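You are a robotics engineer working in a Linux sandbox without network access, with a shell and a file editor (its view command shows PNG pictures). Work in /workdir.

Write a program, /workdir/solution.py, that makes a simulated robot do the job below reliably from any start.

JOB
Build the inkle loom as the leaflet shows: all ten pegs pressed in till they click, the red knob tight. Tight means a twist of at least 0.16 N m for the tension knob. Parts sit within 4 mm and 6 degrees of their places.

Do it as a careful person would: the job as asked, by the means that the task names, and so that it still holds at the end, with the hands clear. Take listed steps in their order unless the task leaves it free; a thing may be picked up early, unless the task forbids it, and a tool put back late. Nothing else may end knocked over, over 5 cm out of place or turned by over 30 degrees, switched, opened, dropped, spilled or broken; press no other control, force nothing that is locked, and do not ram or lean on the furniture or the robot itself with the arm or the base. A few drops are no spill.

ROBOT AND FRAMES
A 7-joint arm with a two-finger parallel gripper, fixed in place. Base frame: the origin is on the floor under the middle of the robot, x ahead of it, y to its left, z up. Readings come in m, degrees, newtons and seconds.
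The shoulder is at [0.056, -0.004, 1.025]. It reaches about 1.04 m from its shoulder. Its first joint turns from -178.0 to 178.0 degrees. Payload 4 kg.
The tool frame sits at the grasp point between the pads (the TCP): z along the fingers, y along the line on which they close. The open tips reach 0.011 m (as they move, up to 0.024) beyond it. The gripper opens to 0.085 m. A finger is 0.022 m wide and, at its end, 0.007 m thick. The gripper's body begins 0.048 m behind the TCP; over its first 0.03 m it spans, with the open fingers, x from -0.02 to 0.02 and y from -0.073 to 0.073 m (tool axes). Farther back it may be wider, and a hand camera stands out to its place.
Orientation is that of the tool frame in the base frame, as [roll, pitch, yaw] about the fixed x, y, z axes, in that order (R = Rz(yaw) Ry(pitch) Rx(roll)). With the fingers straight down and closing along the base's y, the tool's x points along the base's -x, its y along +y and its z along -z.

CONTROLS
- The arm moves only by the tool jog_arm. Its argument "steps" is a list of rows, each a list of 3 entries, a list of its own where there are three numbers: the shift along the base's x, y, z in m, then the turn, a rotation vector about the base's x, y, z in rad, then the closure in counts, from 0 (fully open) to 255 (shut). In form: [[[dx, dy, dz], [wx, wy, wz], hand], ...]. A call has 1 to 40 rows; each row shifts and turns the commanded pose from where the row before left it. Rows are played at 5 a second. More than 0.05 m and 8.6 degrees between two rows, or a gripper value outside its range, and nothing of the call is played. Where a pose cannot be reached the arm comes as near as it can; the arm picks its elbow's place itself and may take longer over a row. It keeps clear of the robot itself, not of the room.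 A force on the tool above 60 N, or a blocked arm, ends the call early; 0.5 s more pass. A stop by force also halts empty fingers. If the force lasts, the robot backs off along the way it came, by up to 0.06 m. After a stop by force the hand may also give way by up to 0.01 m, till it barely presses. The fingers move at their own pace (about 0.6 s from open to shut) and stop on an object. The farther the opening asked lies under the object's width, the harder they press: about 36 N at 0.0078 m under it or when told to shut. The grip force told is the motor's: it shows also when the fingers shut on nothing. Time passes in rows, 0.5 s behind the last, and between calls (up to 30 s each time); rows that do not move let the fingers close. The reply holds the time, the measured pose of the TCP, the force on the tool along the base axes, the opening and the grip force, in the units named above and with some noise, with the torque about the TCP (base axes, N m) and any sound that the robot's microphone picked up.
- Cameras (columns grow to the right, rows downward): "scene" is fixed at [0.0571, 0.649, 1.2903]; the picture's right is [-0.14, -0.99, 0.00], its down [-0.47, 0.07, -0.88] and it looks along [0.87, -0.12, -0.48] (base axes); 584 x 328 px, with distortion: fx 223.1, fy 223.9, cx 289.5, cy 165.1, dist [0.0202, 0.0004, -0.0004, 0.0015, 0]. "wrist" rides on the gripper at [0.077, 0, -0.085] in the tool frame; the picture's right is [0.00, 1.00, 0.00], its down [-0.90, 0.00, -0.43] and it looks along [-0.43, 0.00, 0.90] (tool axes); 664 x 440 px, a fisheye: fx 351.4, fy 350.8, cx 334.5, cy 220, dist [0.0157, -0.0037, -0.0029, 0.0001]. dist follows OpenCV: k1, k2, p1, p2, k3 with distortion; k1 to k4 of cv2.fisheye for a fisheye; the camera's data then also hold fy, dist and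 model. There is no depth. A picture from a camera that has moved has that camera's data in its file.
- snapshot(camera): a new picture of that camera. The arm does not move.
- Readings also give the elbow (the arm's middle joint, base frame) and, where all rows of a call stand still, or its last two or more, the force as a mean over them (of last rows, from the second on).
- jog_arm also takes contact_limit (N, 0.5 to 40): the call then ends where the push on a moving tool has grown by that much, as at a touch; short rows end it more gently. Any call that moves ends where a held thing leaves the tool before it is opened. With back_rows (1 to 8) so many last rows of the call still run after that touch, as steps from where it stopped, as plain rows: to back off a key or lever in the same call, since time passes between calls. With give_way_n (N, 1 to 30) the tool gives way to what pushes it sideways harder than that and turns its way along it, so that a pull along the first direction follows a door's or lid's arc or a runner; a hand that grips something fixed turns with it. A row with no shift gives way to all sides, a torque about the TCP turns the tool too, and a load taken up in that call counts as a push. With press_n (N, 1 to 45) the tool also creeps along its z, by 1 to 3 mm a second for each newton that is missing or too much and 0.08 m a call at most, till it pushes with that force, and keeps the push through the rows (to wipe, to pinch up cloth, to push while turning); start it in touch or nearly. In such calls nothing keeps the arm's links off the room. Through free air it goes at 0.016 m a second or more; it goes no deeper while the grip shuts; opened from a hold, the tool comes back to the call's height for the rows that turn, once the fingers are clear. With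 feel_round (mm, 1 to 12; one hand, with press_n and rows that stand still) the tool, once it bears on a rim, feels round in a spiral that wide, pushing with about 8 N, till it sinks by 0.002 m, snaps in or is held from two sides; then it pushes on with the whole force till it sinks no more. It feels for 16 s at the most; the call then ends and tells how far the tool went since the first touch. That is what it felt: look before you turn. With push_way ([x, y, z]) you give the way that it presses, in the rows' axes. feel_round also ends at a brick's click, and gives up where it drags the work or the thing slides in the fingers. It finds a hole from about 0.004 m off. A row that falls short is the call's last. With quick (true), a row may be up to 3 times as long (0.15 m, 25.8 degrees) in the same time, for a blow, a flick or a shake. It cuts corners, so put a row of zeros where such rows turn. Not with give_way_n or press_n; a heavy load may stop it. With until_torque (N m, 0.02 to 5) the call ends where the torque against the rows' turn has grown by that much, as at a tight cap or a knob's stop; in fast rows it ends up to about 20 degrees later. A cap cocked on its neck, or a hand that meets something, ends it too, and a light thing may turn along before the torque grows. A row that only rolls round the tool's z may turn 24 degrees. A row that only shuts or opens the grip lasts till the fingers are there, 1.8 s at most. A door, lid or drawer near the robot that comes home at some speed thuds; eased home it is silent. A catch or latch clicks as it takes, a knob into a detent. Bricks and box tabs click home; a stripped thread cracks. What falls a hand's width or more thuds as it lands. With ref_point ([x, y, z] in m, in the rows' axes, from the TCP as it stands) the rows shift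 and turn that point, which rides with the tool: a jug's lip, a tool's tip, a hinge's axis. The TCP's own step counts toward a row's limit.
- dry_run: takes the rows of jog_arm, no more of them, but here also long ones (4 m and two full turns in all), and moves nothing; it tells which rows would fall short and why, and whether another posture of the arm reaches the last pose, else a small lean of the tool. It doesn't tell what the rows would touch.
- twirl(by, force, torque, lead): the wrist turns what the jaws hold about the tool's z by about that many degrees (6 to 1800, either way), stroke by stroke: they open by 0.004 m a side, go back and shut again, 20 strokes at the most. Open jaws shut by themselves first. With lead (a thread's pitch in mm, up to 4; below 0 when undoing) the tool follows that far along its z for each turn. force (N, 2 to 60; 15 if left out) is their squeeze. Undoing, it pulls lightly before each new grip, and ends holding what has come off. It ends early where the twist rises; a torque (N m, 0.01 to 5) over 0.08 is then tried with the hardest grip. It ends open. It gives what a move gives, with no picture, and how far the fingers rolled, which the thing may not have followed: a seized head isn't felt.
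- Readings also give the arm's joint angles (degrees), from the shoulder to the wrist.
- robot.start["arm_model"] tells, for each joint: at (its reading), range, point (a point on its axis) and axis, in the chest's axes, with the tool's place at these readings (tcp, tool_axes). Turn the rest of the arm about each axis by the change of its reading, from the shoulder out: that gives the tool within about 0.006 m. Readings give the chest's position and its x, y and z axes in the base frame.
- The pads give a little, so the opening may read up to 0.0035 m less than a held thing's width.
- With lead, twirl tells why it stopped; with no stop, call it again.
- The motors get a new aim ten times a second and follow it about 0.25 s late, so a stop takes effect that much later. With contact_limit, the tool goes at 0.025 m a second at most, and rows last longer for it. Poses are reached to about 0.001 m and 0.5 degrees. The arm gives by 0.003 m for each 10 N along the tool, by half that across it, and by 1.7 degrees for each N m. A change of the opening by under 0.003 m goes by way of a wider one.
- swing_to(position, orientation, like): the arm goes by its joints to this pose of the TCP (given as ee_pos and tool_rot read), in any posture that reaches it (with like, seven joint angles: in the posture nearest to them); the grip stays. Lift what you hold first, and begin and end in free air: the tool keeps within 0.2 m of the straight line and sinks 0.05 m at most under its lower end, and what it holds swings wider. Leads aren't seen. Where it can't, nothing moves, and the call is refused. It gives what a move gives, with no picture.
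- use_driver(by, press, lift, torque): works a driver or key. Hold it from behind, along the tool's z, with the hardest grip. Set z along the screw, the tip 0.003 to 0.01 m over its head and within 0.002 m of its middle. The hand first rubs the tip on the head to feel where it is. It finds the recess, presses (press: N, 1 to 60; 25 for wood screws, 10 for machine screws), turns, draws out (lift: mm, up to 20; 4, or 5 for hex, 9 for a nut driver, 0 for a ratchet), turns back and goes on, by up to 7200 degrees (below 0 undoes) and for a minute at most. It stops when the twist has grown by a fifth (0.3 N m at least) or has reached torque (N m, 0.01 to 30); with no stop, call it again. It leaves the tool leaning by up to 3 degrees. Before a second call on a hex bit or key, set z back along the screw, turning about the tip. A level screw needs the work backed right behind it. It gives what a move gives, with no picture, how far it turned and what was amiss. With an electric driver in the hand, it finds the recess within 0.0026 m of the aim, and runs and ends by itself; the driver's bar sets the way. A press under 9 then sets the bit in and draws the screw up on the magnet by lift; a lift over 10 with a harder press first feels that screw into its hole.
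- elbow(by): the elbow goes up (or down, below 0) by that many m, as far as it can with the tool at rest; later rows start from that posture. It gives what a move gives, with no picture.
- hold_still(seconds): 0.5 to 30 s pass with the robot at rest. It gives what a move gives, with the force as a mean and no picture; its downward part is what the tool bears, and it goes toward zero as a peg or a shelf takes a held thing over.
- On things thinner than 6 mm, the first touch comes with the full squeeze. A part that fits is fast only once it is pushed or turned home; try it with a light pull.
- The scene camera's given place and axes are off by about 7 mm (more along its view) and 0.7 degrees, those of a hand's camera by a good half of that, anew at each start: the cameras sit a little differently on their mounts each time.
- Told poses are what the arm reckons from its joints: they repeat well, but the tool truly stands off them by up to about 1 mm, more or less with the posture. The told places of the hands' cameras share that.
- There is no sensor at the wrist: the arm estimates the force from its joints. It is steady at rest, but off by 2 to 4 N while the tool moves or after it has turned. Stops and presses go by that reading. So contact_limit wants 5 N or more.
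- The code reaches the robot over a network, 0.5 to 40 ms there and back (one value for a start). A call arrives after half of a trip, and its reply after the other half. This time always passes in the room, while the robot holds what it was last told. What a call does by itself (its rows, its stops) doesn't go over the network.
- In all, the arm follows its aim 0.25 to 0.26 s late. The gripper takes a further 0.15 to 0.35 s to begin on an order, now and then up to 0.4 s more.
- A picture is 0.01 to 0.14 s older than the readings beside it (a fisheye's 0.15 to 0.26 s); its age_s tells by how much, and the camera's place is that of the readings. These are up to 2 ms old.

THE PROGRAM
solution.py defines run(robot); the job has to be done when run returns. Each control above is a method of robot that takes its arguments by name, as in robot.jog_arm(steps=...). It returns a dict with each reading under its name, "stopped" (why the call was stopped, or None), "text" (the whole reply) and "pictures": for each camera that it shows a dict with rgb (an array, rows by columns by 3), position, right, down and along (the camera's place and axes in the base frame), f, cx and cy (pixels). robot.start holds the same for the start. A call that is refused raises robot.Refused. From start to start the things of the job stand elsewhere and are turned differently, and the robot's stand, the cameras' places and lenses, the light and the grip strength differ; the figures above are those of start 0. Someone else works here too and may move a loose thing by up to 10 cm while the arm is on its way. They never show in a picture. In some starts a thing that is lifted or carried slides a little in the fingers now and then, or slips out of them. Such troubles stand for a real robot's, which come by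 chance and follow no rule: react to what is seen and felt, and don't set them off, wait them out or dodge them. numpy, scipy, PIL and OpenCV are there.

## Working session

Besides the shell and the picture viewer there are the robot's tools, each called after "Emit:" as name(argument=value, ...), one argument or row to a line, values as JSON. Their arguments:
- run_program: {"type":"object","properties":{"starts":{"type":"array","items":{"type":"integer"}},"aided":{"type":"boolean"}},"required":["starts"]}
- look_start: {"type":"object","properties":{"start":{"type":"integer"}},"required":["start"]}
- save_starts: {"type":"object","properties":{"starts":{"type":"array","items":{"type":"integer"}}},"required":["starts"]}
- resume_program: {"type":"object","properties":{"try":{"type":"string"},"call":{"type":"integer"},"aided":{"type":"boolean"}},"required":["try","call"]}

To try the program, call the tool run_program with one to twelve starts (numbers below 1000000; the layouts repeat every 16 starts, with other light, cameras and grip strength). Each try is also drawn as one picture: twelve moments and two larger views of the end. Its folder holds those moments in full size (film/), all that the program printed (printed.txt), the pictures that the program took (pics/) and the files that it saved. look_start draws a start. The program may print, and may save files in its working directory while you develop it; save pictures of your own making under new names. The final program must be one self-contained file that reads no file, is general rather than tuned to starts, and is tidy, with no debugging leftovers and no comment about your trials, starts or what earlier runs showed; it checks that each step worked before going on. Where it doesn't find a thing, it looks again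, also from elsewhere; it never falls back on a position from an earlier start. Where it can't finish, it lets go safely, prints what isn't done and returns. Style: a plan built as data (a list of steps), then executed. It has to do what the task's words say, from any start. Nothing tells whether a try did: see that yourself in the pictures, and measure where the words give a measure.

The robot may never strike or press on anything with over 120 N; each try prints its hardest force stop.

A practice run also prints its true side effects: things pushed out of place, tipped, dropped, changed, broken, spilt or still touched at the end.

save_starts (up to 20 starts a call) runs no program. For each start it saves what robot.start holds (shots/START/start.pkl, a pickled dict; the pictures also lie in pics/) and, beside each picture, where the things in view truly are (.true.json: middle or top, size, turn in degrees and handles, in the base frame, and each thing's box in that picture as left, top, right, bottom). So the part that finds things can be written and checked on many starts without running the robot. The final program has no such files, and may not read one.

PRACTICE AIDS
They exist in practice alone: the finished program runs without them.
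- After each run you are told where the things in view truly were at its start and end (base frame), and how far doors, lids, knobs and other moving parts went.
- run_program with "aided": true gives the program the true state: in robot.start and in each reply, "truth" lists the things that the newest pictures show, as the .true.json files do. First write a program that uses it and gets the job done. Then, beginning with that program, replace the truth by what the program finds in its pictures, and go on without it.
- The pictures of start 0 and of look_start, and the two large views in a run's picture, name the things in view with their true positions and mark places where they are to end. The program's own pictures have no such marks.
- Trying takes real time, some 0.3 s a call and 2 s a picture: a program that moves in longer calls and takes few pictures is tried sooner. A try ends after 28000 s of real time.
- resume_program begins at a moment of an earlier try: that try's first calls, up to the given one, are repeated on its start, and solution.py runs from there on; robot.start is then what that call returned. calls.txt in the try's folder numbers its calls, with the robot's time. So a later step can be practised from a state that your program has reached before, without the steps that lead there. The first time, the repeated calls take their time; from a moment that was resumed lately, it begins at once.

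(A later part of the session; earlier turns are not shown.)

```bash
cd /workdir && cat src/p0_head.py src/p1_geom.py src/p2_parts.py
```

```text
"""Builds the inkle loom: finds the parts with the wrist camera and fits them in the leaflet's order.

Lengths are in metres and angles in degrees; a pose is a 4 x 4 matrix in the robot's base frame.
"""
import functools
import heapq
import itertools
from contextlib import suppress
from dataclasses import dataclass, field, replace

import cv2
import numpy as np
from numpy.linalg import inv, norm
from scipy.spatial.transform import Rotation


# ---------------------------------------------------------------- geometry

X, Y, Z = np.eye(3)


def unit(a):
    a = np.asarray(a, float)
    return a / (norm(a, axis=-1, keepdims=True) + 1e-12)


def sin(angle):
    return np.sin(np.radians(angle))


def cos(angle):
    return np.cos(np.radians(angle))


def pose(place=(0, 0, 0), turn=(0, 0, 0)):
    """The pose at a place, turned by a rotation vector."""
    T = np.eye(4)
    T[:3, :3] = Rotation.from_rotvec(np.array(turn, float), degrees=True).as_matrix()
    T[:3, 3] = place
    return T


def frame(place, z, x):
    """The pose at a place with the given z axis and its x axis as near to x as it can be."""
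    z = unit(z)
    x = unit(x - z * (x @ z))
    T = pose(place)
    T[:3, :3] = np.array([x, np.cross(z, x), z]).T
    return T


def shifted(T, by):
    return pose(by) @ T


def backed(T, distance):
    """The pose drawn back along its own z."""
    return T @ pose(-Z * distance)


def turned(T, point, turn):
    return pose(point, turn) @ pose(-np.asarray(point)) @ T


def carry(T, points):
    return np.asarray(points, float) @ T[:3, :3].T + T[:3, 3]


def turn_between(A, B):
    return Rotation.from_matrix(B[:3, :3] @ A[:3, :3].T).as_rotvec(degrees=True)


def angle_between(a, b):
    return np.degrees(np.arccos(np.clip(unit(a) @ unit(b), -1, 1)))


def tilt_of(T):
    return angle_between(T[:3, 2], Z)


def between(A, B, step=0.04, laps=0):
    """Poses from A to B: z swings the short way while the pose rolls about it, with laps whole turns added."""
    swing = unit(np.cross(A[:3, 2], B[:3, 2])) * angle_between(A[:3, 2], B[:3, 2])
    x = pose(turn=swing)[:3, :3] @ A[:3, 0]
    roll = np.degrees(np.arctan2(-x @ B[:3, 1], x @ B[:3, 0])) + 360 * laps
    way = B[:3, 3] - A[:3, 3]
    n = int(np.ceil(max(norm(way) / step, np.hypot(norm(swing), roll) / 8, 1)))
    t = np.arange(1, n + 1)[:, None] / n
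    poses = np.tile(np.eye(4), (n, 1, 1))
    poses[:, :3, :3] = (Rotation.from_rotvec(swing * t, degrees=True).as_matrix() @ A[:3, :3]
                        @ Rotation.from_rotvec(Z * roll * t, degrees=True).as_matrix())
    poses[:, :3, 3] = A[:3, 3] + way * t
    return list(poses)


def through(*poses, step=0.04):
    return [T for A, B in zip(poses, poses[1:]) for T in between(A, B, step)]


class Kinematics:
    """Tells where the joints go, so that moves can be chosen that keep off their limits."""

    SWIVELS = np.array([0, 20, -20, 40, -40, 60, -60])

    def __init__(self, start):
        model = start["arm_model"]
        self.points = np.array(model["point"]) + start["chest position"]
        self.axes, self.at, self.limits = unit(model["axis"]), np.array(model["at"]), np.array(model["range"])
        self.tool = pose(np.add(model["tcp"], start["chest position"]))
        self.tool[:3, :3] = np.transpose(model["tool_axes"])
        self.shoulder = np.r_[self.points[0, :2], self.points[1, 2]]
        self.upper, self.fore, self.hand = norm(
            np.diff([self.shoulder, self.points[3], self.points[5], self.tool[:3, 3]], axis=0), axis=-1)

    def forward(self, joints):
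        """The tool's poses and Jacobians for rows of joint angles."""
        chain, points, axes = np.tile(np.eye(4), (len(joints), 1, 1)), [], []
        turns = Rotation.from_rotvec(((joints - self.at)[..., None] * self.axes).reshape(-1, 3), degrees=True)
        links = np.tile(np.eye(4), (len(joints), 7, 1, 1))
        links[..., :3, :3] = turns.as_matrix().reshape(-1, 7, 3, 3)
        links[..., :3, 3] = self.points - (links[..., :3, :3] @ self.points[..., None])[..., 0]
        for i in range(7):
            points.append(chain[:, :3, :3] @ self.points[i] + chain[:, :3, 3])
            axes.append(chain[:, :3, :3] @ self.axes[i])
            chain = chain @ links[:, i]
        tools, points, axes = chain @ self.tool, np.stack(points, 1), np.stack(axes, 1)
        return tools, np.concatenate([np.cross(axes, tools[:, None, :3, 3] - points), axes], -1).transpose(0, 2, 1)

    def postures(self, T):
        """Joint angles that give a pose, for several swivels of the elbow."""
        swivel = self.SWIVELS[:, None]
        wrist = T[:3, 3] - self.hand * T[:3, 2] - self.shoulder
        line, span = unit(wrist), np.clip(norm(wrist), 0.15, self.upper + self.fore - 1e-5)
        foot = (self.upper ** 2 - self.fore ** 2 + span ** 2) / (2 * span)
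        side = unit(np.cross(Z, line))
        out = cos(swivel) * np.cross(line, side) + sin(swivel) * side
        elbow = foot * line + np.sqrt(self.upper ** 2 - foot ** 2) * out
        upper, fore = unit(elbow), unit(span * line - elbow)
        hinge, level = unit(np.cross(upper, fore)), unit(np.cross(Z, upper))
        M = np.stack([np.cross(hinge, fore), hinge, fore], -2) @ (T[:3, :3] * [-1, -1, 1])
        return np.degrees(np.stack([
            np.arctan2(upper[:, 1], upper[:, 0]), np.arccos(upper[:, 2]),
            np.arctan2((hinge * np.cross(level, upper)).sum(-1), (hinge * level).sum(-1)),
            np.arccos((upper * fore).sum(-1)), -np.arctan2(M[:, 1, 2], M[:, 0, 2]),
            np.arccos(np.clip(M[:, 2, 2], -1, 1)), -np.arctan2(M[:, 2, 1], -M[:, 2, 0])], -1))

    def margin(self, joints):
        """The degrees that joint angles keep from their limits, from a stretched arm and from a low elbow."""
        room = np.minimum(joints - self.limits[:, 0], self.limits[:, 1] + (0, 0, 0, 3, 0, 0, 0) - joints).min(-1)
        return np.minimum(room, np.minimum(joints[..., 3] - 14, 105 - np.abs(joints[..., 1])))

    def ease(self, T):
        return self.margin(self.postures(T)).max()

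    def follow(self, joints, path):
        """The margins along a path, as pose by posture, when the joints move as little as they can."""
        joints, margins = np.array(joints, float, ndmin=2), []
        for T in path:
            before = joints.copy()
            for share in (0.5, 1):
                tools, J = self.forward(joints)
                turn = np.cross(tools[:, :3, :3], T[:3, :3], axis=-2).sum(-1) / 2
                error = np.c_[T[:3, 3] - tools[:, :3, 3], turn][..., None] * share
                Jt = J.transpose(0, 2, 1)
                joints += np.degrees(Jt @ np.linalg.solve(J @ Jt + 1e-5 * np.eye(6), error))[..., 0]
            margins.append(np.minimum(self.margin(joints), 2 * (32 - np.abs(joints - before).max(-1))))
        return np.array(margins)


# ---------------------------------------------------------------- the kit, as drawn in the leaflet

MAT_SIZE = (0.860, 0.330, 0.011)
BASE_HEIGHT = 0.034
STUD = np.array([0.046, 0.020, 0.032])
MORTISE_X = {"short post": -0.135, "tall post": -0.050, "medium post": 0.135}
MORTISE_Y = 0.020
MORTISE_DEPTH = 0.026
POST_LENGTH = {"short post": 0.114, "medium post": 0.154, "tall post": 0.234}
POST_FACE = 0.0075
TENON = 0.011
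KNOB_LOBES = 12


def peg_holes(name):
    """How far each hole of a post is from its foot."""
    return np.arange(0.056, POST_LENGTH[name], 0.040)


def rectangle(x0, x1, y0, y1):
    return np.array([(x0, y0), (x1, y0), (x1, y1), (x0, y1)])


def arc(x, y, radius, start=0, end=360, pieces=24):
    angles = np.linspace(start, end, pieces + 1)[:pieces + (end - start < 360)]
    return np.stack([x + radius * cos(angles), y + radius * sin(angles)], -1)


def box_points(low, high, pitch):
    """Points spread over the faces of a box."""
    axes = [np.linspace(a, b, int(np.ceil((b - a) / pitch)) + 1) for a, b in zip(low, high)]
    points = np.stack(np.meshgrid(*axes), -1).reshape(-1, 3)
    return points[(np.isclose(points, low) | np.isclose(points, high)).any(-1)]


class Shape:
    """A part in its own frame: edges for the camera to match and boxes that hide things and take up room.

    An edge point is a row of place, direction, the two face normals beside it and whether a dark hole lies beyond.
    """

    def __init__(self, pitch, round_about=None, rough=0):
        self.pitch, self.round_about, self.rough = pitch, round_about, rough
        self.edges = self.outlines = np.zeros((0, 13))
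        self.rods, self.boxes = [], []

    def line(self, a, b, face, side, dark=0):
        n = max(1, round(norm(b - a) / self.pitch))
        rows = [np.r_[a + (b - a) * (i + 0.5) / n, unit(b - a), face, side, dark] for i in range(n)]
        self.edges = np.vstack([self.edges, rows])

    def ring(self, outline, z, face=Z, walled=True, dark=0, place=np.eye(4)):
        """A flat outline, given anticlockwise. Where it is walled, it also shows when only its wall is in view."""
        corners = carry(place, np.c_[outline, np.full(len(outline), z)])
        up, face = place[:3, 2], place[:3, :3] @ face
        for a, b in zip(corners, np.roll(corners, -1, 0)):
            wall = unit(np.cross(b - a, up))
            self.line(*((b, a) if dark else (a, b)), face, wall if walled else face, dark)
        return self

    def hole(self, outline, z, face=Z, dark=1):
        return self.ring(outline, z, face, walled=False, dark=dark)

    def prism(self, outline, low, high):
        return self.ring(outline, high).ring(outline, low, -Z).box((*outline.min(0), low), (*outline.max(0), high))

    def rod(self, a, b, radius, solid=True):
        a, b = np.array(a, float), np.array(b, float)
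        self.rods.append((a, b, radius))
        girth = radius * (1 - np.abs(unit(b - a)))
        return self.box(np.minimum(a, b) - girth, np.maximum(a, b) + girth) if solid else self

    def chamfer(self, end, out, radius, size):
        """The chamfered end of a rod, which shows in outline only."""
        for angle in np.arange(0, 360, 10):
            wall, along, _ = (frame(end, out, X) @ pose(turn=Z * angle))[:3, :3].T
            slope = unit(wall + out)
            self.outlines = np.vstack([self.outlines, np.r_[end + wall * (radius - size), along, out, slope, 0],
                                       np.r_[end + wall * radius - out * size, along, slope, wall, 0]])
        return self

    def box(self, low, high):
        self.boxes.append((np.array(low, float), np.array(high, float)))
        return self

    def points(self):
        return np.vstack([box_points(low, high, 0.008) for low, high in self.boxes])

    def seen_from(self, eye):
        """The edge points that face an eye, given in the part's frame, with the outlines of the rods."""

        def facing(rows):
            return (unit(eye - rows[:, None, :3]) * rows[:, 6:12].reshape(-1, 2, 3)).sum(-1)

        rows = [self.edges[facing(self.edges).max(-1) > 0.08], self.outlines[facing(self.outlines).prod(-1) < 0]]
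        for a, b, radius in self.rods:
            along = unit(b - a)
            to_eye = eye - a - along * ((eye - a) @ along)
            lean = radius / max(norm(to_eye), radius)
            for hand in (-1, 1):
                out = unit(to_eye) * lean + hand * np.cross(along, unit(to_eye)) * np.sqrt(1 - lean ** 2)
                spots = np.linspace(a, b, round(norm(b - a) / self.pitch) + 2)[1:-1] + out * radius
                rows.append(np.c_[spots, np.tile(np.r_[along, out, out, 0], (len(spots), 1))])
        rows = np.vstack(rows)
        return rows[~self.hides(eye, rows[:, :3], 0.0025)]

    def hides(self, eye, points, inset):
        """Which points lie behind the part, its boxes made smaller by inset."""
        hidden = np.zeros(len(points), bool)
        way = points - eye + 1e-9
        for low, high in self.boxes:
            cut = np.minimum(inset, (high - low) / 2.2)
            a, b = (low + cut - eye) / way, (high - cut - eye) / way
            enter, leave = np.minimum(a, b).max(-1), np.maximum(a, b).min(-1)
            hidden |= (enter < leave) & (enter < 1) & (leave > 0)
        return hidden


def make_shapes():
    """The mat and the base have their origin on top, a post at its foot and a peg at its shoulder."""
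    shapes = {"mat": Shape(0.012).ring(rectangle(*np.outer(MAT_SIZE[:2], (-0.5, 0.5)).ravel()), 0, walled=False)}
    base = shapes["base"] = Shape(0.003).prism(rectangle(-0.175, 0.175, -0.05, 0.05), -BASE_HEIGHT, -0.001)
    base.pitch = 0.0012
    for x in MORTISE_X.values():
        base.hole(rectangle(x - 0.0201, x + 0.0201, MORTISE_Y - 0.0075, MORTISE_Y + 0.0075), 0)
    base.box(STUD * (1, 1, 0) - (0.004, 0.004, 0), STUD + (0.004, 0.004, 0))
    block = shapes["block"] = Shape(0.002).prism(rectangle(-0.033, 0.033, -0.017, 0.017), -0.011, 0.011)
    block.rod((0.022, -0.017, 0), (0.022, -0.076, 0), 0.007).chamfer((0.022, -0.077, 0), -Y, 0.007, 0.0013)
    block.pitch = 0.001
    for way in (1, -1):
        block.hole(rectangle(-0.0095, 0.0095, -0.0045, 0.0045), 0.011 * way, Z * way)
    shapes["washer"] = Shape(0.002, round_about=2).prism(arc(0, 0, 0.014, pieces=40), -0.001, 0.001)
    shapes["knob"] = Shape(0.002, round_about=2, rough=0.0007).prism(arc(0, 0, 0.0155, pieces=40), -0.0035, 0.008)
    shapes["knob"].rod(-0.0035 * Z, 0.008 * Z, 0.0157, solid=False).box((-0.009, -0.009, -0.008), (0.009, 0.009, 0))
    for way in (1, -1):
        shapes["washer"].ring(arc(0, 0, 0.0045), 0.001 * way, Z * way, walled=False)
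        shapes["knob"].hole(arc(0, 0, 0.004), 0.008 * way, Z * way, dark=0)
        shapes["knob"].ring(arc(0, 0, 0.0065), 0.008 * way, Z * way, walled=False)
    for name, length in POST_LENGTH.items():
        outline = np.vstack([[(-0.02, 0), (0.02, 0)], arc(0.01, length - 0.01, 0.01, 0, 90, 4),
                             arc(-0.01, length - 0.01, 0.01, 90, 180, 4)])
        shapes[name] = Shape(0.002).prism(outline, -POST_FACE, POST_FACE)
        for y in peg_holes(name):
            shapes[name].hole(arc(0, y, 0.0055), POST_FACE)
    shapes["hole"] = Shape(0.001, round_about=2).hole(arc(0, 0, 0.0055), 0)
    peg = shapes["peg"] = Shape(0.0015, round_about=1)
    peg.rod(-0.069 * Y, 0 * Y, 0.0073).chamfer(-0.070 * Y, -Y, 0.0073, 0.0013)
    peg.rod(0.003 * Y, 0.010 * Y, 0.0048).chamfer(TENON * Y, Y, 0.0048, 0.001)
    return shapes


SHAPES = make_shapes()
PLINTH = Shape(1).box((-0.006, -0.020, -0.009), (0.006, 0.020, -0.001))
RACK = Shape(1).box((-0.02, -0.066, -0.012), (0.02, -0.057, -0.001)).box((-0.02, -0.016, -0.012), (0.02, -0.007, -0.001))
FULLY_OPEN = 0.0853


def fingertip(width):
    """How far the fingertips reach beyond the tool's origin at an opening."""
    return np.sqrt(0.0575 ** 2 - (width / 2 - 0.0055) ** 2) - 0.033


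def finger_boxes(width):
    """The gripper at an opening, as boxes in the tool's frame."""
    pad, tip = width / 2, fingertip(width)
    one_side = [((-0.011, pad, tip - 0.0375), (0.011, pad + 0.0075, tip)),
                ((-0.0135, pad, tip - 0.045), (0.0135, pad + 0.017, tip - 0.022)),
                ((-0.0195, pad, tip - 0.062), (0.0195, pad + 0.031, tip - 0.042)),
                ((-0.0195, 0, -0.095), (0.0195, max(0.064, pad + 0.031), -0.050))]
    mirrored = [((x0, -y1, z0), (x1, -y0, z1)) for (x0, y0, z0), (x1, y1, z1) in one_side]
    return [(np.array(low), np.array(high)) for low, high in one_side + mirrored]


WRIST_POINTS = np.vstack([box_points(low, high, 0.013) for low, high in [
    ((-0.053, -0.040, -0.140), (0.040, 0.040, -0.070)),
    ((0.040, -0.025, -0.150), (0.097, 0.025, -0.073)),
    ((-0.046, -0.046, -0.350), (0.046, 0.046, -0.140))]])


def hand_points(width):
    return np.vstack([WRIST_POINTS] + [box_points(low, high, 0.008) for low, high in finger_boxes(width)])
```

```bash
cd /workdir && cat src/p4_arm.py src/p6_plan.py
```

```text
# ---------------------------------------------------------------- the arm and the room it moves in

class Trouble(Exception):
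    """Something went otherwise than planned; the step may be tried again."""


class Arm:
    """The robot's controls, in terms of poses: aim is the one commanded and pose the one measured.

    The fingers go to self.opening during every move.
    """

    def __init__(self, robot):
        self.robot, self.kinematics, self.camera = robot, Kinematics(robot.start), Camera()
        self.opening, self.heard = FULLY_OPEN, ""
        self.read(robot.start)
        self.aim = self.pose
        self.first_picture = Picture(robot.start["pictures"]["wrist"], self.pose, self.width, self.camera)
        self.mount = inv(self.pose) @ self.first_picture.told

    def read(self, reply):
        self.pose = pose(reply["ee_pos"])
        self.pose[:3, :3] = Rotation.from_euler("xyz", reply["tool_rot"], degrees=True).as_matrix()
        self.joints, self.width = np.array(reply["joint angles"]), reply["grip_width"]
        self.force, self.torque = np.array(reply.get("mean force", reply["force"])), np.array(reply["ft_torque"])
        self.stopped = reply["stopped"] or "out of reach" in reply.get("text", "") and "out of reach"
        self.heard += str(reply.get("heard", ""))

    def play(self, path=(), still=0, **options):
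        """Takes the tool through poses, a row for each, and rests for still rows; tells whether nothing stopped it."""
        closure, path = int(255 * (1 - self.opening / FULLY_OPEN)), [self.aim, *path]
        path += path[-1:] * still
        shifts = np.diff(np.round([T[:3, 3] for T in path], 4), axis=0).round(4).tolist()
        rows = [[shift, np.radians(turn_between(A, B)).round(7).tolist(), closure]
                for shift, A, B in zip(shifts, path, path[1:])]
        for first in range(0, len(rows), 40):
            self.read(self.robot.jog_arm(steps=rows[first:first + 40], **options))
            self.aim = self.pose if self.stopped or "press_n" in options else path[min(first + 40, len(rows))]
            if self.stopped:
                return False
        return True

    def run(self, path):
        if not self.play(between(self.aim, path[0]) + path[1:]):
            raise Trouble(f"a move was cut short ({self.stopped})")
        if norm(self.pose[:3, 3] - path[-1][:3, 3]) > 0.025 or norm(turn_between(self.pose, path[-1])) > 6:
            self.aim = self.pose
            raise Trouble("the arm did not get where it was sent")

    def go(self, *poses):
        self.run(through(self.aim, *poses))

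    def feel(self, T, limit=9):
        """Moves slowly to a pose; tells whether it got there without touching anything."""
        return self.play(between(self.aim, T, 0.004), contact_limit=limit)

    def grip(self, opening):
        self.opening = opening
        self.play(still=1)

    def swing(self, T, joints):
        """Goes to a pose by the joints; tells whether the robot found a way."""
        angles = Rotation.from_matrix(T[:3, :3]).as_euler("xyz", degrees=True).tolist()
        try:
            self.read(self.robot.swing_to(position=T[:3, 3].tolist(), orientation=angles, like=joints.tolist()))
        except self.robot.Refused:
            return False
        self.aim = self.pose if self.stopped else T
        return True

    def trim(self, most=np.inf):
        """Takes out a third of the drift between the aim and the pose at rest, or more, to leave so much at most."""
        place, off = self.aim[:3, 3], self.pose[:3, 3] - self.aim[:3, 3]
        share = max(1 / 3, 1 - most / (norm(off) + 1e-9))
        self.aim = shifted(turned(self.aim, place, turn_between(self.aim, self.pose) * share), off * share)

    def picture(self):
        self.play(still=1)
        self.trim(0.001)
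        return Picture(self.robot.snapshot(camera="wrist")["pictures"]["wrist"], self.pose, self.width, self.camera)

    def outward(self, place):
        """The level direction from the shoulder to a place."""
        return unit((place - self.kinematics.shoulder) * (1, 1, 0))


def kind_of(name):
    return "peg" if name.startswith("peg") else name


def shape_of(name):
    return SHAPES[kind_of(name)]


@dataclass
class Room:
    """Where things are: loose parts in the robot's frame, fitted parts in the base's, and what stands round them."""
    base: np.ndarray = None
    mat: np.ndarray = None
    loose: dict = field(default_factory=dict)
    fitted: dict = field(default_factory=dict)
    fixtures: dict = field(default_factory=dict)

    def lay_out(self, mat):
        """Notes the mat, the table under it and the space behind it, where the leaflet stands."""
        half = np.array(MAT_SIZE) / 2
        self.mat = mat
        self.fixtures = {
            "mat": (Shape(1).box((*-half[:2], -1), (*half[:2], 0)), mat),
            "table": (Shape(1).box((-2, -0.4, -1), (2, 1, -MAT_SIZE[2])), mat),
            "leaflet": (Shape(1).box((-0.45, 0, 0), (0.45, 1, 0.27)), mat @ pose(Y * (half[1] + 0.02), X * -12))}

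    def note_cradles(self):
        """A peg or washer that lies raised above the mat has its rack or plinth under it."""
        for name, T in self.loose.items():
            place = carry(inv(self.mat), T[:3, 3])
            if kind_of(name) == "peg" and place[2] > 0.0095:
                self.fixtures[f"rack of {name}"] = RACK, frame(T[:3, 3], Z, np.cross(T[:3, 1], Z))
            if name == "washer" and place[2] > 0.005:
                self.fixtures["plinth"] = PLINTH, self.mat @ pose(place)

    def things(self, *but):
        places = {**self.loose, **{name: self.base @ T for name, T in self.fitted.items()}, "base": self.base}
        return [(shape_of(name), T) for name, T in places.items() if name not in but and T is not None]

    def gap(self, path, points, *but):
        """How far points that ride along a path keep from everything, up to 0.03."""
        cloud, least = np.concatenate([carry(T, points) for T in path]), 0.03
        for shape, T in self.things(*but) + [thing for name, thing in self.fixtures.items() if name not in but]:
            for low, high in shape.boxes:
                top = T[2, 3] + np.maximum(T[2, :3] * low, T[2, :3] * high).sum()
                near = carry(inv(T), cloud[cloud[:, 2] < top + least])
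                least = np.maximum(low - near, near - high).max(-1).min(initial=least)
        return least


NO_LOAD = np.zeros((0, 3))


class Pilot:
    """Takes the hand from place to place without touching anything; load is what it holds, as points of the tool."""

    def __init__(self, arm, room):
        self.arm, self.room, self.kinematics = arm, room, arm.kinematics
        self.load = NO_LOAD

    def routes(self, A, B, points, laps, *but):
        """Up to five clear paths from A to B for points that ride with the tool, the shortest first."""
        needed = min(0.02, self.room.gap([A, B], points, *but) - 0.001)
        paths = [between(A, B, laps=laps)]
        for rise, pull in itertools.product((0.01, 0.06, 0.12, 0.2), (0, 0.1)):
            height = max(A[2, 3], B[2, 3]) + rise
            first, last = (shifted(T, Z * (height - T[2, 3]) - pull * self.arm.outward(T[:3, 3])) for T in (A, B))
            paths.append(between(A, first) + between(first, last, laps=laps) + between(last, B))
        paths = (path for path in sorted(paths, key=len) if self.kinematics.ease(path[len(path) // 2]) > -20)
        return itertools.islice((path for path in paths if self.room.gap(path, points, *but) > needed), 5)

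    def try_route(self, goal, ahead, points, wanted):
        """Follows the first route that leaves the joints the wanted margin, if there is one."""
        now = self.kinematics.margin(self.arm.joints)
        for path in heapq.merge(*(self.routes(self.arm.aim, goal, points, laps) for laps in (0, 1, -1)), key=len):
            margins = self.kinematics.follow(self.arm.joints, path + ahead)[:, 0]
            if margins.min() > min(4, wanted, now - 1) and margins[len(path) - 1:].min() > wanted:
                self.arm.run(path)
                return True
        return False

    def travel(self, goal, ahead=()):
        """Goes to a pose, in a posture from which the poses ahead can be reached."""
        points, ahead = np.vstack([hand_points(max(self.arm.width, self.arm.opening)), self.load]), list(ahead)
        best = self.kinematics.follow(self.kinematics.postures(goal), [goal] + ahead).min(0).max()
        if self.try_route(goal, ahead, points, 0 if len(self.load) else np.clip(best - 3, 0, 10)):
            return
        self.change_posture(goal, ahead, points)
        if not self.try_route(goal, ahead, points, np.clip(best - 5, 0, 8)) and not self.try_route(goal, ahead, points, -2):
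            raise Trouble("there is no way to go on from here")

    def parked(self, T):
        """The pose moved to above everything, at an easy distance from the shoulder."""
        place = self.kinematics.shoulder + self.arm.outward(T[:3, 3]) * (0.42 + 0.15 * sin(tilt_of(T)))
        place[2] = T[2, 3] if self.room.mat is None else self.room.mat[2, 3] + 0.33
        return shifted(T, place - T[:3, 3])

    def change_posture(self, goal, ahead, points):
        """Parks the hand and swings into the posture that best suits what is to come."""
        if not self.try_route(self.parked(self.arm.pose), [], points, -2):
            self.arm.go(shifted(self.arm.pose, Z * 0.08))
        there = self.parked(goal)
        postures = self.kinematics.postures(there)
        margins = self.kinematics.follow(postures, [there] + between(there, goal) + ahead).min(0)
        merits = (np.minimum(margins, 20) - np.abs(postures - self.arm.joints).max(-1) / 30
                  - np.abs(self.kinematics.SWIVELS) / 15)
        for joints in postures[np.argsort(-merits)]:
            if self.arm.swing(there, joints):
                return

    def viewpoints(self, at, distance, aside, ahead, roll):
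        """Poses of the tool from which the camera sees a point much as asked, the closest to that first."""
        out = self.arm.outward(at)
        left, points = np.cross(Z, out), np.vstack([hand_points(FULLY_OPEN), self.load])
        choices = itertools.product((1, 1.3, 1.7), (0, 10, -10, 20, -20, 30, 40, 50, 60), (0, 30, -30, 60, -60))
        for farther, lean, twist in sorted(choices, key=lambda c: 80 * c[0] + abs(c[1]) + abs(c[2]) / 4):
            sight = unit(out * np.tan(np.radians(min(ahead + lean, 65))) + left * np.tan(np.radians(aside)) - Z)
            right = out * sin(roll + twist) - left * cos(roll + twist)
            T = frame(at - sight * distance * farther, sight, right) @ inv(self.arm.mount)
            if self.kinematics.ease(T) > 14 and self.room.gap([T], points) > 0.02:
                yield T

    def look(self, at, distance=0.22, aside=0, ahead=0, roll=0):
        """A picture of a point from above, the line of sight leaning aside and ahead by about so much."""
        arm = self.arm
        choices = list(itertools.islice(self.viewpoints(at, distance, aside, ahead, roll), 8))
        if not choices:
            raise Trouble("the camera cannot be brought to look there")
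        direct = (T for T in choices if self.kinematics.follow(arm.joints, between(arm.aim, T)).min() > 10)
        if not len(self.load):
            arm.opening = FULLY_OPEN
        self.travel(next(direct, choices[0]))
        return arm.picture()


# ---------------------------------------------------------------- choosing how to carry a part

HOVER = 0.07


@dataclass(eq=False)
class Hold:
    """A way to grip a part: the tool's pose in the part's frame, the width gripped and the opening to come with."""
    tool: np.ndarray
    width: float
    opening: float
    cost: float


@dataclass(eq=False)
class Goal:
    """Where a part is to go, the shift from there to where it comes from, and poses it passes while being worked."""
    pose: np.ndarray
    lead: np.ndarray
    work: list = field(default_factory=list)
    cost: float = 0


def cost_of(choice):
    return choice.cost


def make_hold(point, heading, tilt, floor, width, play, cost):
    """A hold about a point of a level part; the fingers lean by tilt towards the heading and reach down to floor."""
    ahead = np.array([cos(heading), sin(heading), 0])
    z = ahead * sin(tilt) - Z * cos(tilt)
    depth = (-floor - 0.011 * abs(sin(tilt))) / cos(tilt) - fingertip(width)
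    return Hold(frame(np.r_[point, 0] + z * depth, z, ahead), width, min(FULLY_OPEN, width + play), cost)


def holds_of(kind):
    """The holds with which a part can be moved; the cheaper, the surer."""
    if kind == "block":
        return [make_hold((0 if lengthwise else -0.004, 0), 90 * lengthwise + way, tilt, -0.0065,
                          0.066 if lengthwise else 0.034, 0.022, abs(tilt) + 10 * lengthwise + 5 * (tilt < 0))
                for lengthwise in (0, 1) for way in (0, 180) for tilt in (0, 12, -12, 24, -24)]
    if kind == "washer":
        return [make_hold((0, 0), heading, tilt, -0.003 - 0.011 * sin(tilt), 0.027, 0.019, 2 * tilt)
                for heading in range(0, 360, 10) for tilt in (0, 8, 16)]
    if kind == "knob":
        return [make_hold((0, 0), heading, tilt, floor, 0.031, 0.020, 2 * abs(tilt) + cost + 50 * (tilt < 0))
                for heading in range(0, 360, 15) for tilt in (0, 10, 20, 35, -35)
                for floor, cost in ((-0.0065, 0), (-0.003, 60))]
    if kind == "peg":
        return [make_hold((0, -0.039), heading, tilt, floor, 0.014, 0.012, extra + cost)
                for heading, tilt, extra in ((270, -15, 0), (270, -7, 20), (270, -25, 30), (270, 15, 200), (90, -15, 200))
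                for floor, cost in ((-0.0095, 0), (-0.0055, 60))]
    length = POST_LENGTH[kind]
    return [make_hold((0, y), heading, tilt, floor, 0.040, 0.020, abs(tilt) / 2 + 300 * abs(y - length / 2) + cost)
            for y in np.linspace(0.025, length - 0.025, 5) for heading in (90, 270)
            for tilt in (0, 15, -15, 30, 45) for floor, cost in ((-0.006, 0), (-0.0025, 20))]


def fitting_holds(kind):
    """The holds with which a part can be put in its place."""
    if kind in POST_LENGTH:
        y = min(POST_LENGTH[kind] - 0.022, 0.11)
        from_above = [Hold(frame(Y * (POST_LENGTH[kind] - 0.033 + fingertip(0.040)), -Y, Z * way), 0.040, 0.060, 100)
                      for way in (1, -1)]
        return from_above + [make_hold((0, y), 270, tilt, floor, 0.040, 0.020, abs(tilt - 45) + cost)
                             for tilt in (45, 37, 52) for floor, cost in ((-0.006, 0), (-0.0025, 20))]
    return [hold for hold in holds_of(kind) if hold.cost < 200 and (kind != "knob" or tilt_of(hold.tool) > 155)]


def overturned(holds):
    """The same holds on a post that lies on its face."""
    return [replace(hold, tool=pose(turn=Y * 180) @ hold.tool) for hold in holds]


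class Planner:
    def __init__(self, pilot):
        self.pilot, self.arm, self.room, self.kinematics = pilot, pilot.arm, pilot.room, pilot.kinematics

    def fits_in(self, name, T, hold):
        """Whether the hand can come to a hold on a part at T, and leave it."""
        tool = T @ hold.tool
        way = [backed(tool, distance) for distance in (0, 0.015, 0.035, HOVER)]
        return (min(map(self.kinematics.ease, (tool, way[-1], shifted(tool, Z * 0.06)))) > 7
                and self.room.gap(way, hand_points(hold.opening), name) > 0.0005
                and self.room.gap(way[:1], hand_points(hold.width), name) > 0.0005)

    def load(self, name, tool):
        return carry(inv(tool), shape_of(name).points())

    def work_path(self, goal, tool):
        return through(*(T @ tool for T in [shifted(goal.pose, goal.lead), goal.pose] + goal.work))

    def choose(self, name, T, holds, goals, welcome=lambda goal: True):
        """The best hold and goal for a part at T, with the tool's path from above the part on; or None.

        The wrist goes the long way round only if it must.
        """
        holds = [hold for hold in holds if self.fits_in(name, T, hold)]

        def cost(pair):
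            hold, goal = pair
            turns = norm(turn_between(self.arm.pose, T @ hold.tool)) + norm(turn_between(T, goal.pose))
            return hold.cost + goal.cost + turns / 15

        def within_reach(hold, goal):
            tools = [place @ hold.tool for place in [shifted(goal.pose, goal.lead)] + goal.work]
            return min(map(self.kinematics.ease, tools)) > 7 and self.fits_in(name, goal.pose, hold) and welcome(goal)

        tried = []
        for hold, goal in sorted(itertools.product(holds, goals), key=cost):
            if len(tried) < 30 and sum(hold is other for other, _ in tried) < 3 and within_reach(hold, goal):
                tried.append((hold, goal))
                if path := self.carry_path(name, T, hold, goal, 0):
                    return hold, goal, path
        for (hold, goal), laps in itertools.product(tried[:10], (1, -1)):
            if path := self.carry_path(name, T, hold, goal, laps):
                return hold, goal, path
        return None

    def carry_path(self, name, T, hold, goal, laps):
        """A path from above a part at T to its goal that some posture of the arm can follow; or None."""
        grasp, work = T @ hold.tool, self.work_path(goal, hold.tool)
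        hover, lifted = backed(grasp, HOVER), shifted(grasp, Z * 0.06)
        points = np.vstack([hand_points(hold.width), self.load(name, hold.tool)])
        for route in self.pilot.routes(lifted, shifted(goal.pose, goal.lead) @ hold.tool, points, laps, name):
            path = through(hover, grasp, lifted) + route + work
            if self.kinematics.follow(self.kinematics.postures(hover), path).min(0).max() > 6:
                return path
        return None

    def free_places(self, name, hold):
        """Goals where a part can be laid down and then be taken with a hold: on the mat, the washer on its plinth."""
        room, tool, middle = self.room, hold.tool, middle_of(name)
        if name == "washer" and "plinth" in room.fixtures:
            places = [room.fixtures["plinth"][1] @ pose(turn=Z * spin) for spin in range(0, 360, 10)]
            return [Goal(T, Z * 0.05) for T in places if self.fits_in(name, T, hold)]
        points = shape_of(name).points() * (1, 1, 0)
        borne = middle + (points - middle) * (0.6 if name in POST_LENGTH else 1.5)

        def cost(T):
            facing = angle_between(T[:3, :3] @ tool[:3, 2], self.arm.outward(T[:3, 3]))
            distance = norm(carry(T, middle) - room.base[:3, 3])
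            return max(0, 30 - self.kinematics.ease(T @ tool)) + facing / 3 + 30 * distance

        def on_mat(T):
            return (np.abs(carry(inv(room.mat) @ T, borne)[:, :2]) < np.array(MAT_SIZE[:2]) / 2).all()

        def free(goal):
            return room.gap([goal.pose], points, name, "mat", "table") > 0.012 and self.fits_in(name, goal.pose, hold)

        goals, level = [], max(REST_HEIGHT[kind_of(name)], 0.0008 - carry(tool, hand_points(hold.width))[:, 2].min())
        for yaw in range(0, 360, 30):
            places = [room.mat @ pose((x, y, level), Z * yaw) @ pose(-middle)
                      for x in np.arange(-0.16, 0.4, 0.04) for y in np.arange(-0.13, 0.1, 0.04)]
            ranked = sorted((Goal(T, Z * 0.05, cost=cost(T)) for T in filter(on_mat, places)), key=cost_of)
            goals += itertools.islice(filter(free, ranked), 4)
        return goals

    def turning_hold(self, T):
        """The hold on the knob at T that lets the hand turn farthest about the stud, and how far either way."""
        out = T[:3, :3].T @ self.arm.outward(T[:3, 3])
        best = None, 0
        for tilt in (0, 10, 20, 30):
            hold = make_hold((0, 0), np.degrees(np.arctan2(out[1], out[0])), tilt, -0.0065, 0.031, 0.020, 0)
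            angles, joints = np.arange(0, 161, 8), self.kinematics.postures(T @ hold.tool)[0]
            good = np.full(len(angles), self.fits_in("knob", T, hold))
            for way in (1, -1):
                path = [T @ pose(turn=Z * way * angle) @ hold.tool for angle in angles]
                good &= self.kinematics.follow(joints, path)[:, 0] > 10
                good &= [self.kinematics.ease(P) > 10 and self.room.gap([P], WRIST_POINTS) > 0.01 for P in path]
            sweep = angles[np.logical_and.accumulate(good)].max(initial=0)
            best = max(best, (hold, sweep), key=lambda pair: pair[1])
        if best[1] < 16:
            raise Trouble("the hand has no room to turn the knob")
        return best
```

```bash
cd /workdir && cat src/p5_scout.py
```

```text
# ---------------------------------------------------------------- finding things

BENCH_HEIGHTS = np.arange(0.64, 0.90, 0.03)
REST_HEIGHT = {"tall post": POST_FACE, "medium post": POST_FACE, "short post": POST_FACE,
               "block": 0.011, "washer": 0.001, "knob": 0.008, "peg": 0.007}
# How much higher a part may lie: on its rack, on its plinth or beside the mat.
OTHER_HEIGHT = {"peg": 0.005, "washer": 0.008, "knob": -0.008}
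# Where along the base the camera looks, from how far, leaning aside and ahead by how much, and how it is rolled.
CALIBRATION_VIEWS = [(0.2, 0.34, 0, 0, 0), (0, 0.22, -20, 0, 90), (0, 0.22, 0, 25, 0),
                     (0, 0.22, 20, 0, -90), (0, 0.22, 0, -8, 0), (-0.2, 0.34, 0, 0, 0)]
PEG_COUNT = sum(len(peg_holes(name)) for name in POST_LENGTH)


def middle_of(name):
    corners = np.concatenate(shape_of(name).boxes)
    return (corners.min(0) + corners.max(0)) / 2


def guesses(kind, T, anyhow):
    """The poses that a part may have when it looks like T from above."""
    turns = [0 * Z] + [Z * 180] * (kind == "peg")
    if kind == "knob":
        turns += [np.array([cos(way), sin(way), 0]) * tilt for way in range(0, 360, 45) for tilt in (45, 90)]
    elif anyhow and kind != "washer":
        turns += [X * 22, X * -22] + [Y * 20, Y * -20] * (kind != "peg")
    return [shifted(T, Z * rise) @ turned(np.eye(4), middle_of(kind), turn)
            for turn in turns for rise in {0, OTHER_HEIGHT.get(kind, 0)}]


def look_alikes(name, T):
    """The parts that may show much the same edges as the named one at T, each with the poses in which it does."""
    turns = [0 * Z] + {"peg": [Z], "washer": [], "knob": []}.get(kind_of(name), [X, Y, Z])
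    ends = {name: [T]}
    if name in POST_LENGTH:
        ends = {other: [T @ pose(Y * slide) for slide in {0, POST_LENGTH[name] - length}]
                for other, length in POST_LENGTH.items()}
    return {other: [P @ turned(np.eye(4), middle_of(other) * (other != "block"), axis * 180)
                    for P in poses for axis in turns] for other, poses in ends.items()}


def levelled(name, T):
    """The pose laid flat, if it is as flat as the camera can tell."""
    if tilt_of(T) > (2 if name in POST_LENGTH else 5):
        return T
    return frame(carry(T, middle_of(name)), Z, T[:3, 0]) @ pose(-middle_of(name))


class Scout:
    """Keeps the room up to date with the wrist camera."""

    def __init__(self, pilot):
        self.pilot, self.arm, self.room = pilot, pilot.arm, pilot.room
        self.views, self.surveys = [], 0

    def green_middle(self, picture):
        """The middle of the green that a picture shows on the bench, or None."""
        xs = np.arange(-1.1, 1.1, 0.01)
        ground = np.stack(np.broadcast_arrays(xs[None], xs[:, None], BENCH_HEIGHTS.mean()), -1)
        pixels = picture.project(ground)
        green = greenish(resample(picture.rgb, pixels)) & (resample(picture.free, pixels) > 0.9)
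        count, labels, sizes, _ = cv2.connectedComponentsWithStats(green.astype(np.uint8))
        if count < 2 or sizes[1:, 4].max() < 150:
            return None
        return ground[labels == 1 + sizes[1:, 4].argmax()].mean(0)

    def glimpse_base(self):
        """Looks down from high up, wherever green shows and then round the robot, till the base is in view."""
        ahead = self.arm.outward(self.arm.pose[:3, 3]) * 0.65 + Z * BENCH_HEIGHTS.mean()
        picture = self.arm.first_picture
        for turn in (0, 0, 40, -40, 80, -80, 130, -130):
            at = self.green_middle(picture)
            if at is None or turn:
                at = carry(pose(turn=Z * turn), ahead)
            picture = self.pilot.look(at, 0.47, ahead=15)
            spots = [spot("base", [picture], np.r_[at[:2], z], 0.45, count=1)[0] for z in BENCH_HEIGHTS]
            score, T = max(spots, key=lambda s: s[0])
            found = fit(SHAPES["base"], T, [picture], (0.02, 0.02, 0.03, 0.01, 0.01, 4), (14, 8, 4, 2, 1))
            if score > 0.6 and found.support > 0.5:
                return found.pose
        raise Trouble("the base is nowhere to be seen")

    def find_base(self):
        """Finds the base and, from pictures all round it, how the camera sits."""
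        self.room.base = self.glimpse_base()
        self.room.lay_out(self.room.base @ pose((0, -0.05, -BASE_HEIGHT)))
        pictures = [self.pilot.look(carry(self.room.base, (x, 0, 0)), *view) for x, *view in CALIBRATION_VIEWS]
        found = fit(SHAPES["base"], self.room.base, pictures, (0.02, 0.02, 0.02, 0.01, 0.01, 3),
                    (20, 14, 8, 4, 2, 1, 1), calibrate=True)
        if found.support < 0.6:
            self.arm.camera.correction = np.eye(4)
            raise Trouble("the base does not show clearly")
        self.room.base = found.pose
        self.room.lay_out(fit(SHAPES["mat"], found.pose @ pose((0, -0.05, -BASE_HEIGHT)), pictures,
                              (0.02, 0.02, 1e-5, 0.01, 0.01, 2), (14, 8, 4, 2)).pose)

    def check_base(self, picture, *others):
        """Follows the base if it has slid, or has been moved within the picture."""
        room, level = self.room, self.room.mat[2, 3] + BASE_HEIGHT

        def refit(start):
            start = frame(np.r_[start[:2, 3], level], Z, start[:3, 0] * np.sign(start[:3, 0] @ room.base[:3, 0]))
            hiding = replace(room, base=start).things("base") + list(others)
            return fit(SHAPES["base"], start, [picture], (0.004, 0.004, 0.0007, 0.15, 0.15, 2), (10, 4, 2, 1), hiding)

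        found = refit(room.base)
        if found.support < 0.75:
            starts = [room.base @ pose((x, y, 0), Z * turn)
                      for x in (-0.005, 0.005) for y in (0, 0.007, 0.014) for turn in (-6, -2, 2, 6)]
            starts += [T for _, T in spot("base", [picture], np.r_[room.base[:2, 3], level], 0.35, count=1)]
            found = max([found, *map(refit, starts)], key=lambda f: f.support * np.sqrt(f.count))
        if found.support < 0.55:
            raise Trouble("the base is not where it was")
        room.base = found.pose

    def best_fit(self, name, starts, pictures):
        """Fits a part from several starts, in the two nearest pictures; it must rest on something and in nothing."""
        shape, middle, others = shape_of(name), middle_of(name), self.room.things(name)
        at = carry(starts[0], middle)
        near = sorted(pictures, key=lambda picture: norm(picture.pose[:3, 3] - at) + (not picture.shows(at)))[:2]
        fits = [fit(shape, T, near, (0.01, 0.01, 0.01, 8, 8, 6), reaches, others, pose(middle))
                for T in starts for reaches in ((12, 6, 3, 1), (4, 3, 2, 1))]
        for found in sorted(fits, key=Fit.merit, reverse=True):
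            if found.count > 20 and -0.012 < self.room.gap([found.pose], shape.points(), name, "leaflet") < 0.02:
                return found
        return Fit(starts[0], 0, 1000)

    def recognise(self, name, pictures, around, span, count=1, anyhow=False):
        """The poses of up to count parts like the named one round about a point: flat on the mat, or lying anyhow.

        Where a post turns out to be another than the one looked for, that is noted.
        """
        room, kind, middle, found = self.room, kind_of(name), middle_of(name), []
        level = room.mat[2, 3] + REST_HEIGHT[kind]
        levels = [(level, room.things(name))] + anyhow * [(level + BASE_HEIGHT, room.things(name, "base"))]
        spots = [(score / 2, self.best_fit(name, guesses(kind, T, anyhow), pictures)) for z, hiding in levels
                 for score, T in spot(kind, pictures, np.r_[around[:2], z], span, hiding, count + 2 + 2 * anyhow)
                 if score > 0.3]
        for likeness, rough in sorted(spots, key=lambda s: s[0] + s[1].support, reverse=True)[:count + 2]:
            if len(found) < count and all(norm(carry(T, middle) - carry(rough.pose, middle)) > 0.014 for T in found):
                fits = {other: self.best_fit(other, starts, pictures)
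                        for other, starts in look_alikes(name, rough.pose).items() if other not in room.fitted}
                other = max(fits, key=lambda other: fits[other].merit())
                if likeness + fits[other].support > (0.85 if anyhow else 1.1):
                    if other == name:
                        found.append(levelled(name, fits[name].pose))
                    else:
                        room.loose.setdefault(other, levelled(other, fits[other].pose))
        return found

    def survey(self):
        """Looks over the whole mat, each time from somewhere else, and notes the loose parts, the plainest first."""
        room, sway = self.room, (0, 1, -1, 2, -2)[self.surveys % 5]
        pictures = [self.pilot.look(carry(room.mat, (x + 0.03 * sway, -0.05, 0)), 0.34, 8 * sway)
                    for x in (-0.36, -0.18, 0, 0.17, 0.34)]
        self.take_stock(pictures)
        if not self.surveys:
            room.note_cradles()
        self.surveys += 1

    def take_stock(self, pictures):
        room = self.room
        room.loose, self.views = {}, []
        for anyhow, kind in itertools.product((False, True), REST_HEIGHT):
            names = [f"peg {i}" for i in range(PEG_COUNT)] if kind == "peg" else [kind]
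            missing = [name for name in names if name not in room.loose]
            count = len(missing) - sum(kind_of(name) == kind for name in room.fitted)
            if count > 0:
                room.loose.update(zip(missing, self.recognise(kind, pictures, room.mat[:3, 3], 0.58, count, anyhow)))

    def locate(self, name):
        """Finds just where a loose part lies, from two sides; looks over the whole mat if it has gone."""
        room = self.room
        for again in range(4):
            if again:
                self.survey()
            if name in room.loose:
                at = carry(room.loose[name], middle_of(name))
                distance, stance = 0.25 if name in POST_LENGTH else 0.21, (25, 180) if kind_of(name) == "peg" else ()
                self.views = [self.pilot.look(at, distance, aside, *stance) for aside in (-17, 17)]
                places = [room.loose[name], *(self.recognise(name, self.views, at, 0.2)
                                              or self.recognise(name, self.views, at, 0.2, anyhow=True))]
                best = max((fit(shape_of(name), T, self.views, (0.005, 0.005, 0.005, 5, 5, 5), (8, 4, 2, 1),
                                room.things(name), pose(middle_of(name))) for T in places), key=Fit.merit)
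                if best.support > 0.55:
                    room.loose[name] = levelled(name, best.pose)
                    return
        raise Trouble(f"the {kind_of(name)} is nowhere to be seen")

    def confirm(self, name):
        """Checks from above that a located part is still there, and refines its pose."""
        shape, T, others, picture = shape_of(name), self.room.loose[name], self.room.things(name), self.arm.picture()
        slack, about = (0.002, 0.002, 0.002, 2, 2, 2), pose(middle_of(name))
        T = levelled(name, fit(shape, T, self.views + [picture], slack, (4, 2, 1), others, about).pose)
        now = fit(shape, T, [picture], (0.001, 0.001, 0.0002, 0.1, 0.1, 1), (4, 2, 1), others, about)
        if now.support < 0.5:
            self.views = []
            raise Trouble(f"the {kind_of(name)} has moved")
        self.room.loose[name] = now.pose

    def check_hold(self, name, hold, picture):
        """Measures how the held part sits between the fingers, where it may have slid, and notes that in the hold."""
        pads = hold.tool @ pose(Z * 0.016)

        def refit(x=0, z=0, turn=0):
            start = picture.tool @ pose((x, 0, z + 0.016), Y * turn) @ inv(pads)
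            return fit(shape_of(name), start, [picture], (0.003, 0.001, 0.002, 0.5, 3, 0.5), (10, 4, 2, 1), about=pads)

        found = refit()
        if found.support < 0.65:
            slides = itertools.product((0, 0.005, -0.005), (0, 0.004, 0.008), (0, 9, -9, 18, -18))
            slid = max(itertools.starmap(refit, slides), key=Fit.merit)
            found = slid if slid.support > found.support + 0.15 else found
        if found.support < 0.5 or abs(picture.width - hold.width) > 0.004:
            raise Trouble(f"the {kind_of(name)} has shifted in the fingers")
        hold.tool = inv(found.pose) @ picture.tool

    def find_hole(self, hole, held):
        """Looks along the held peg at a hole; tells how far along the base it is from its place."""
        start = self.room.base @ hole @ pose(turn=X * 90)
        slack = (0.003, 0.0001, 0.003, 0.1, 0.1, 0.1)
        found = fit(SHAPES["hole"], start, [self.arm.picture()], slack, (12, 6, 3, 1), [held])
        if found.support < 0.45 or found.count < 12:
            raise Trouble("the hole is not where it should be")
        return carry(inv(start), found.pose[:3, 3])[0]

    def check_seat(self, name, seat, play=0.003):
        """Checks that a part that has been let go sits where it belongs on the base; in doubt, from elsewhere too."""
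        room, shape = self.room, shape_of(name)
        for aside in (0, 20, -20):
            at = carry(room.base @ seat, middle_of(name))
            picture = self.pilot.look(at, 0.28, aside, 25) if aside else self.arm.picture()
            self.check_base(picture, (shape, room.base @ seat))
            found = fit(shape, room.base @ seat, [picture], (0.002, 0.002, 0.002, 2, 2, 2), (6, 3, 1), room.things(name))
            T = inv(room.base) @ found.pose
            off = max(norm((T - seat)[:3, 3] / (play, play, 0.003)), norm(turn_between(seat, T)) / (1600 * play))
            if found.support > 0.68 and off < 1:
                room.loose.pop(name, None)
                room.fitted[name] = seat
                return
            if found.support > 0.68 and name not in room.fitted:
                room.loose[name] = found.pose
        raise Trouble(f"the {kind_of(name)} does not sit in its place")
```

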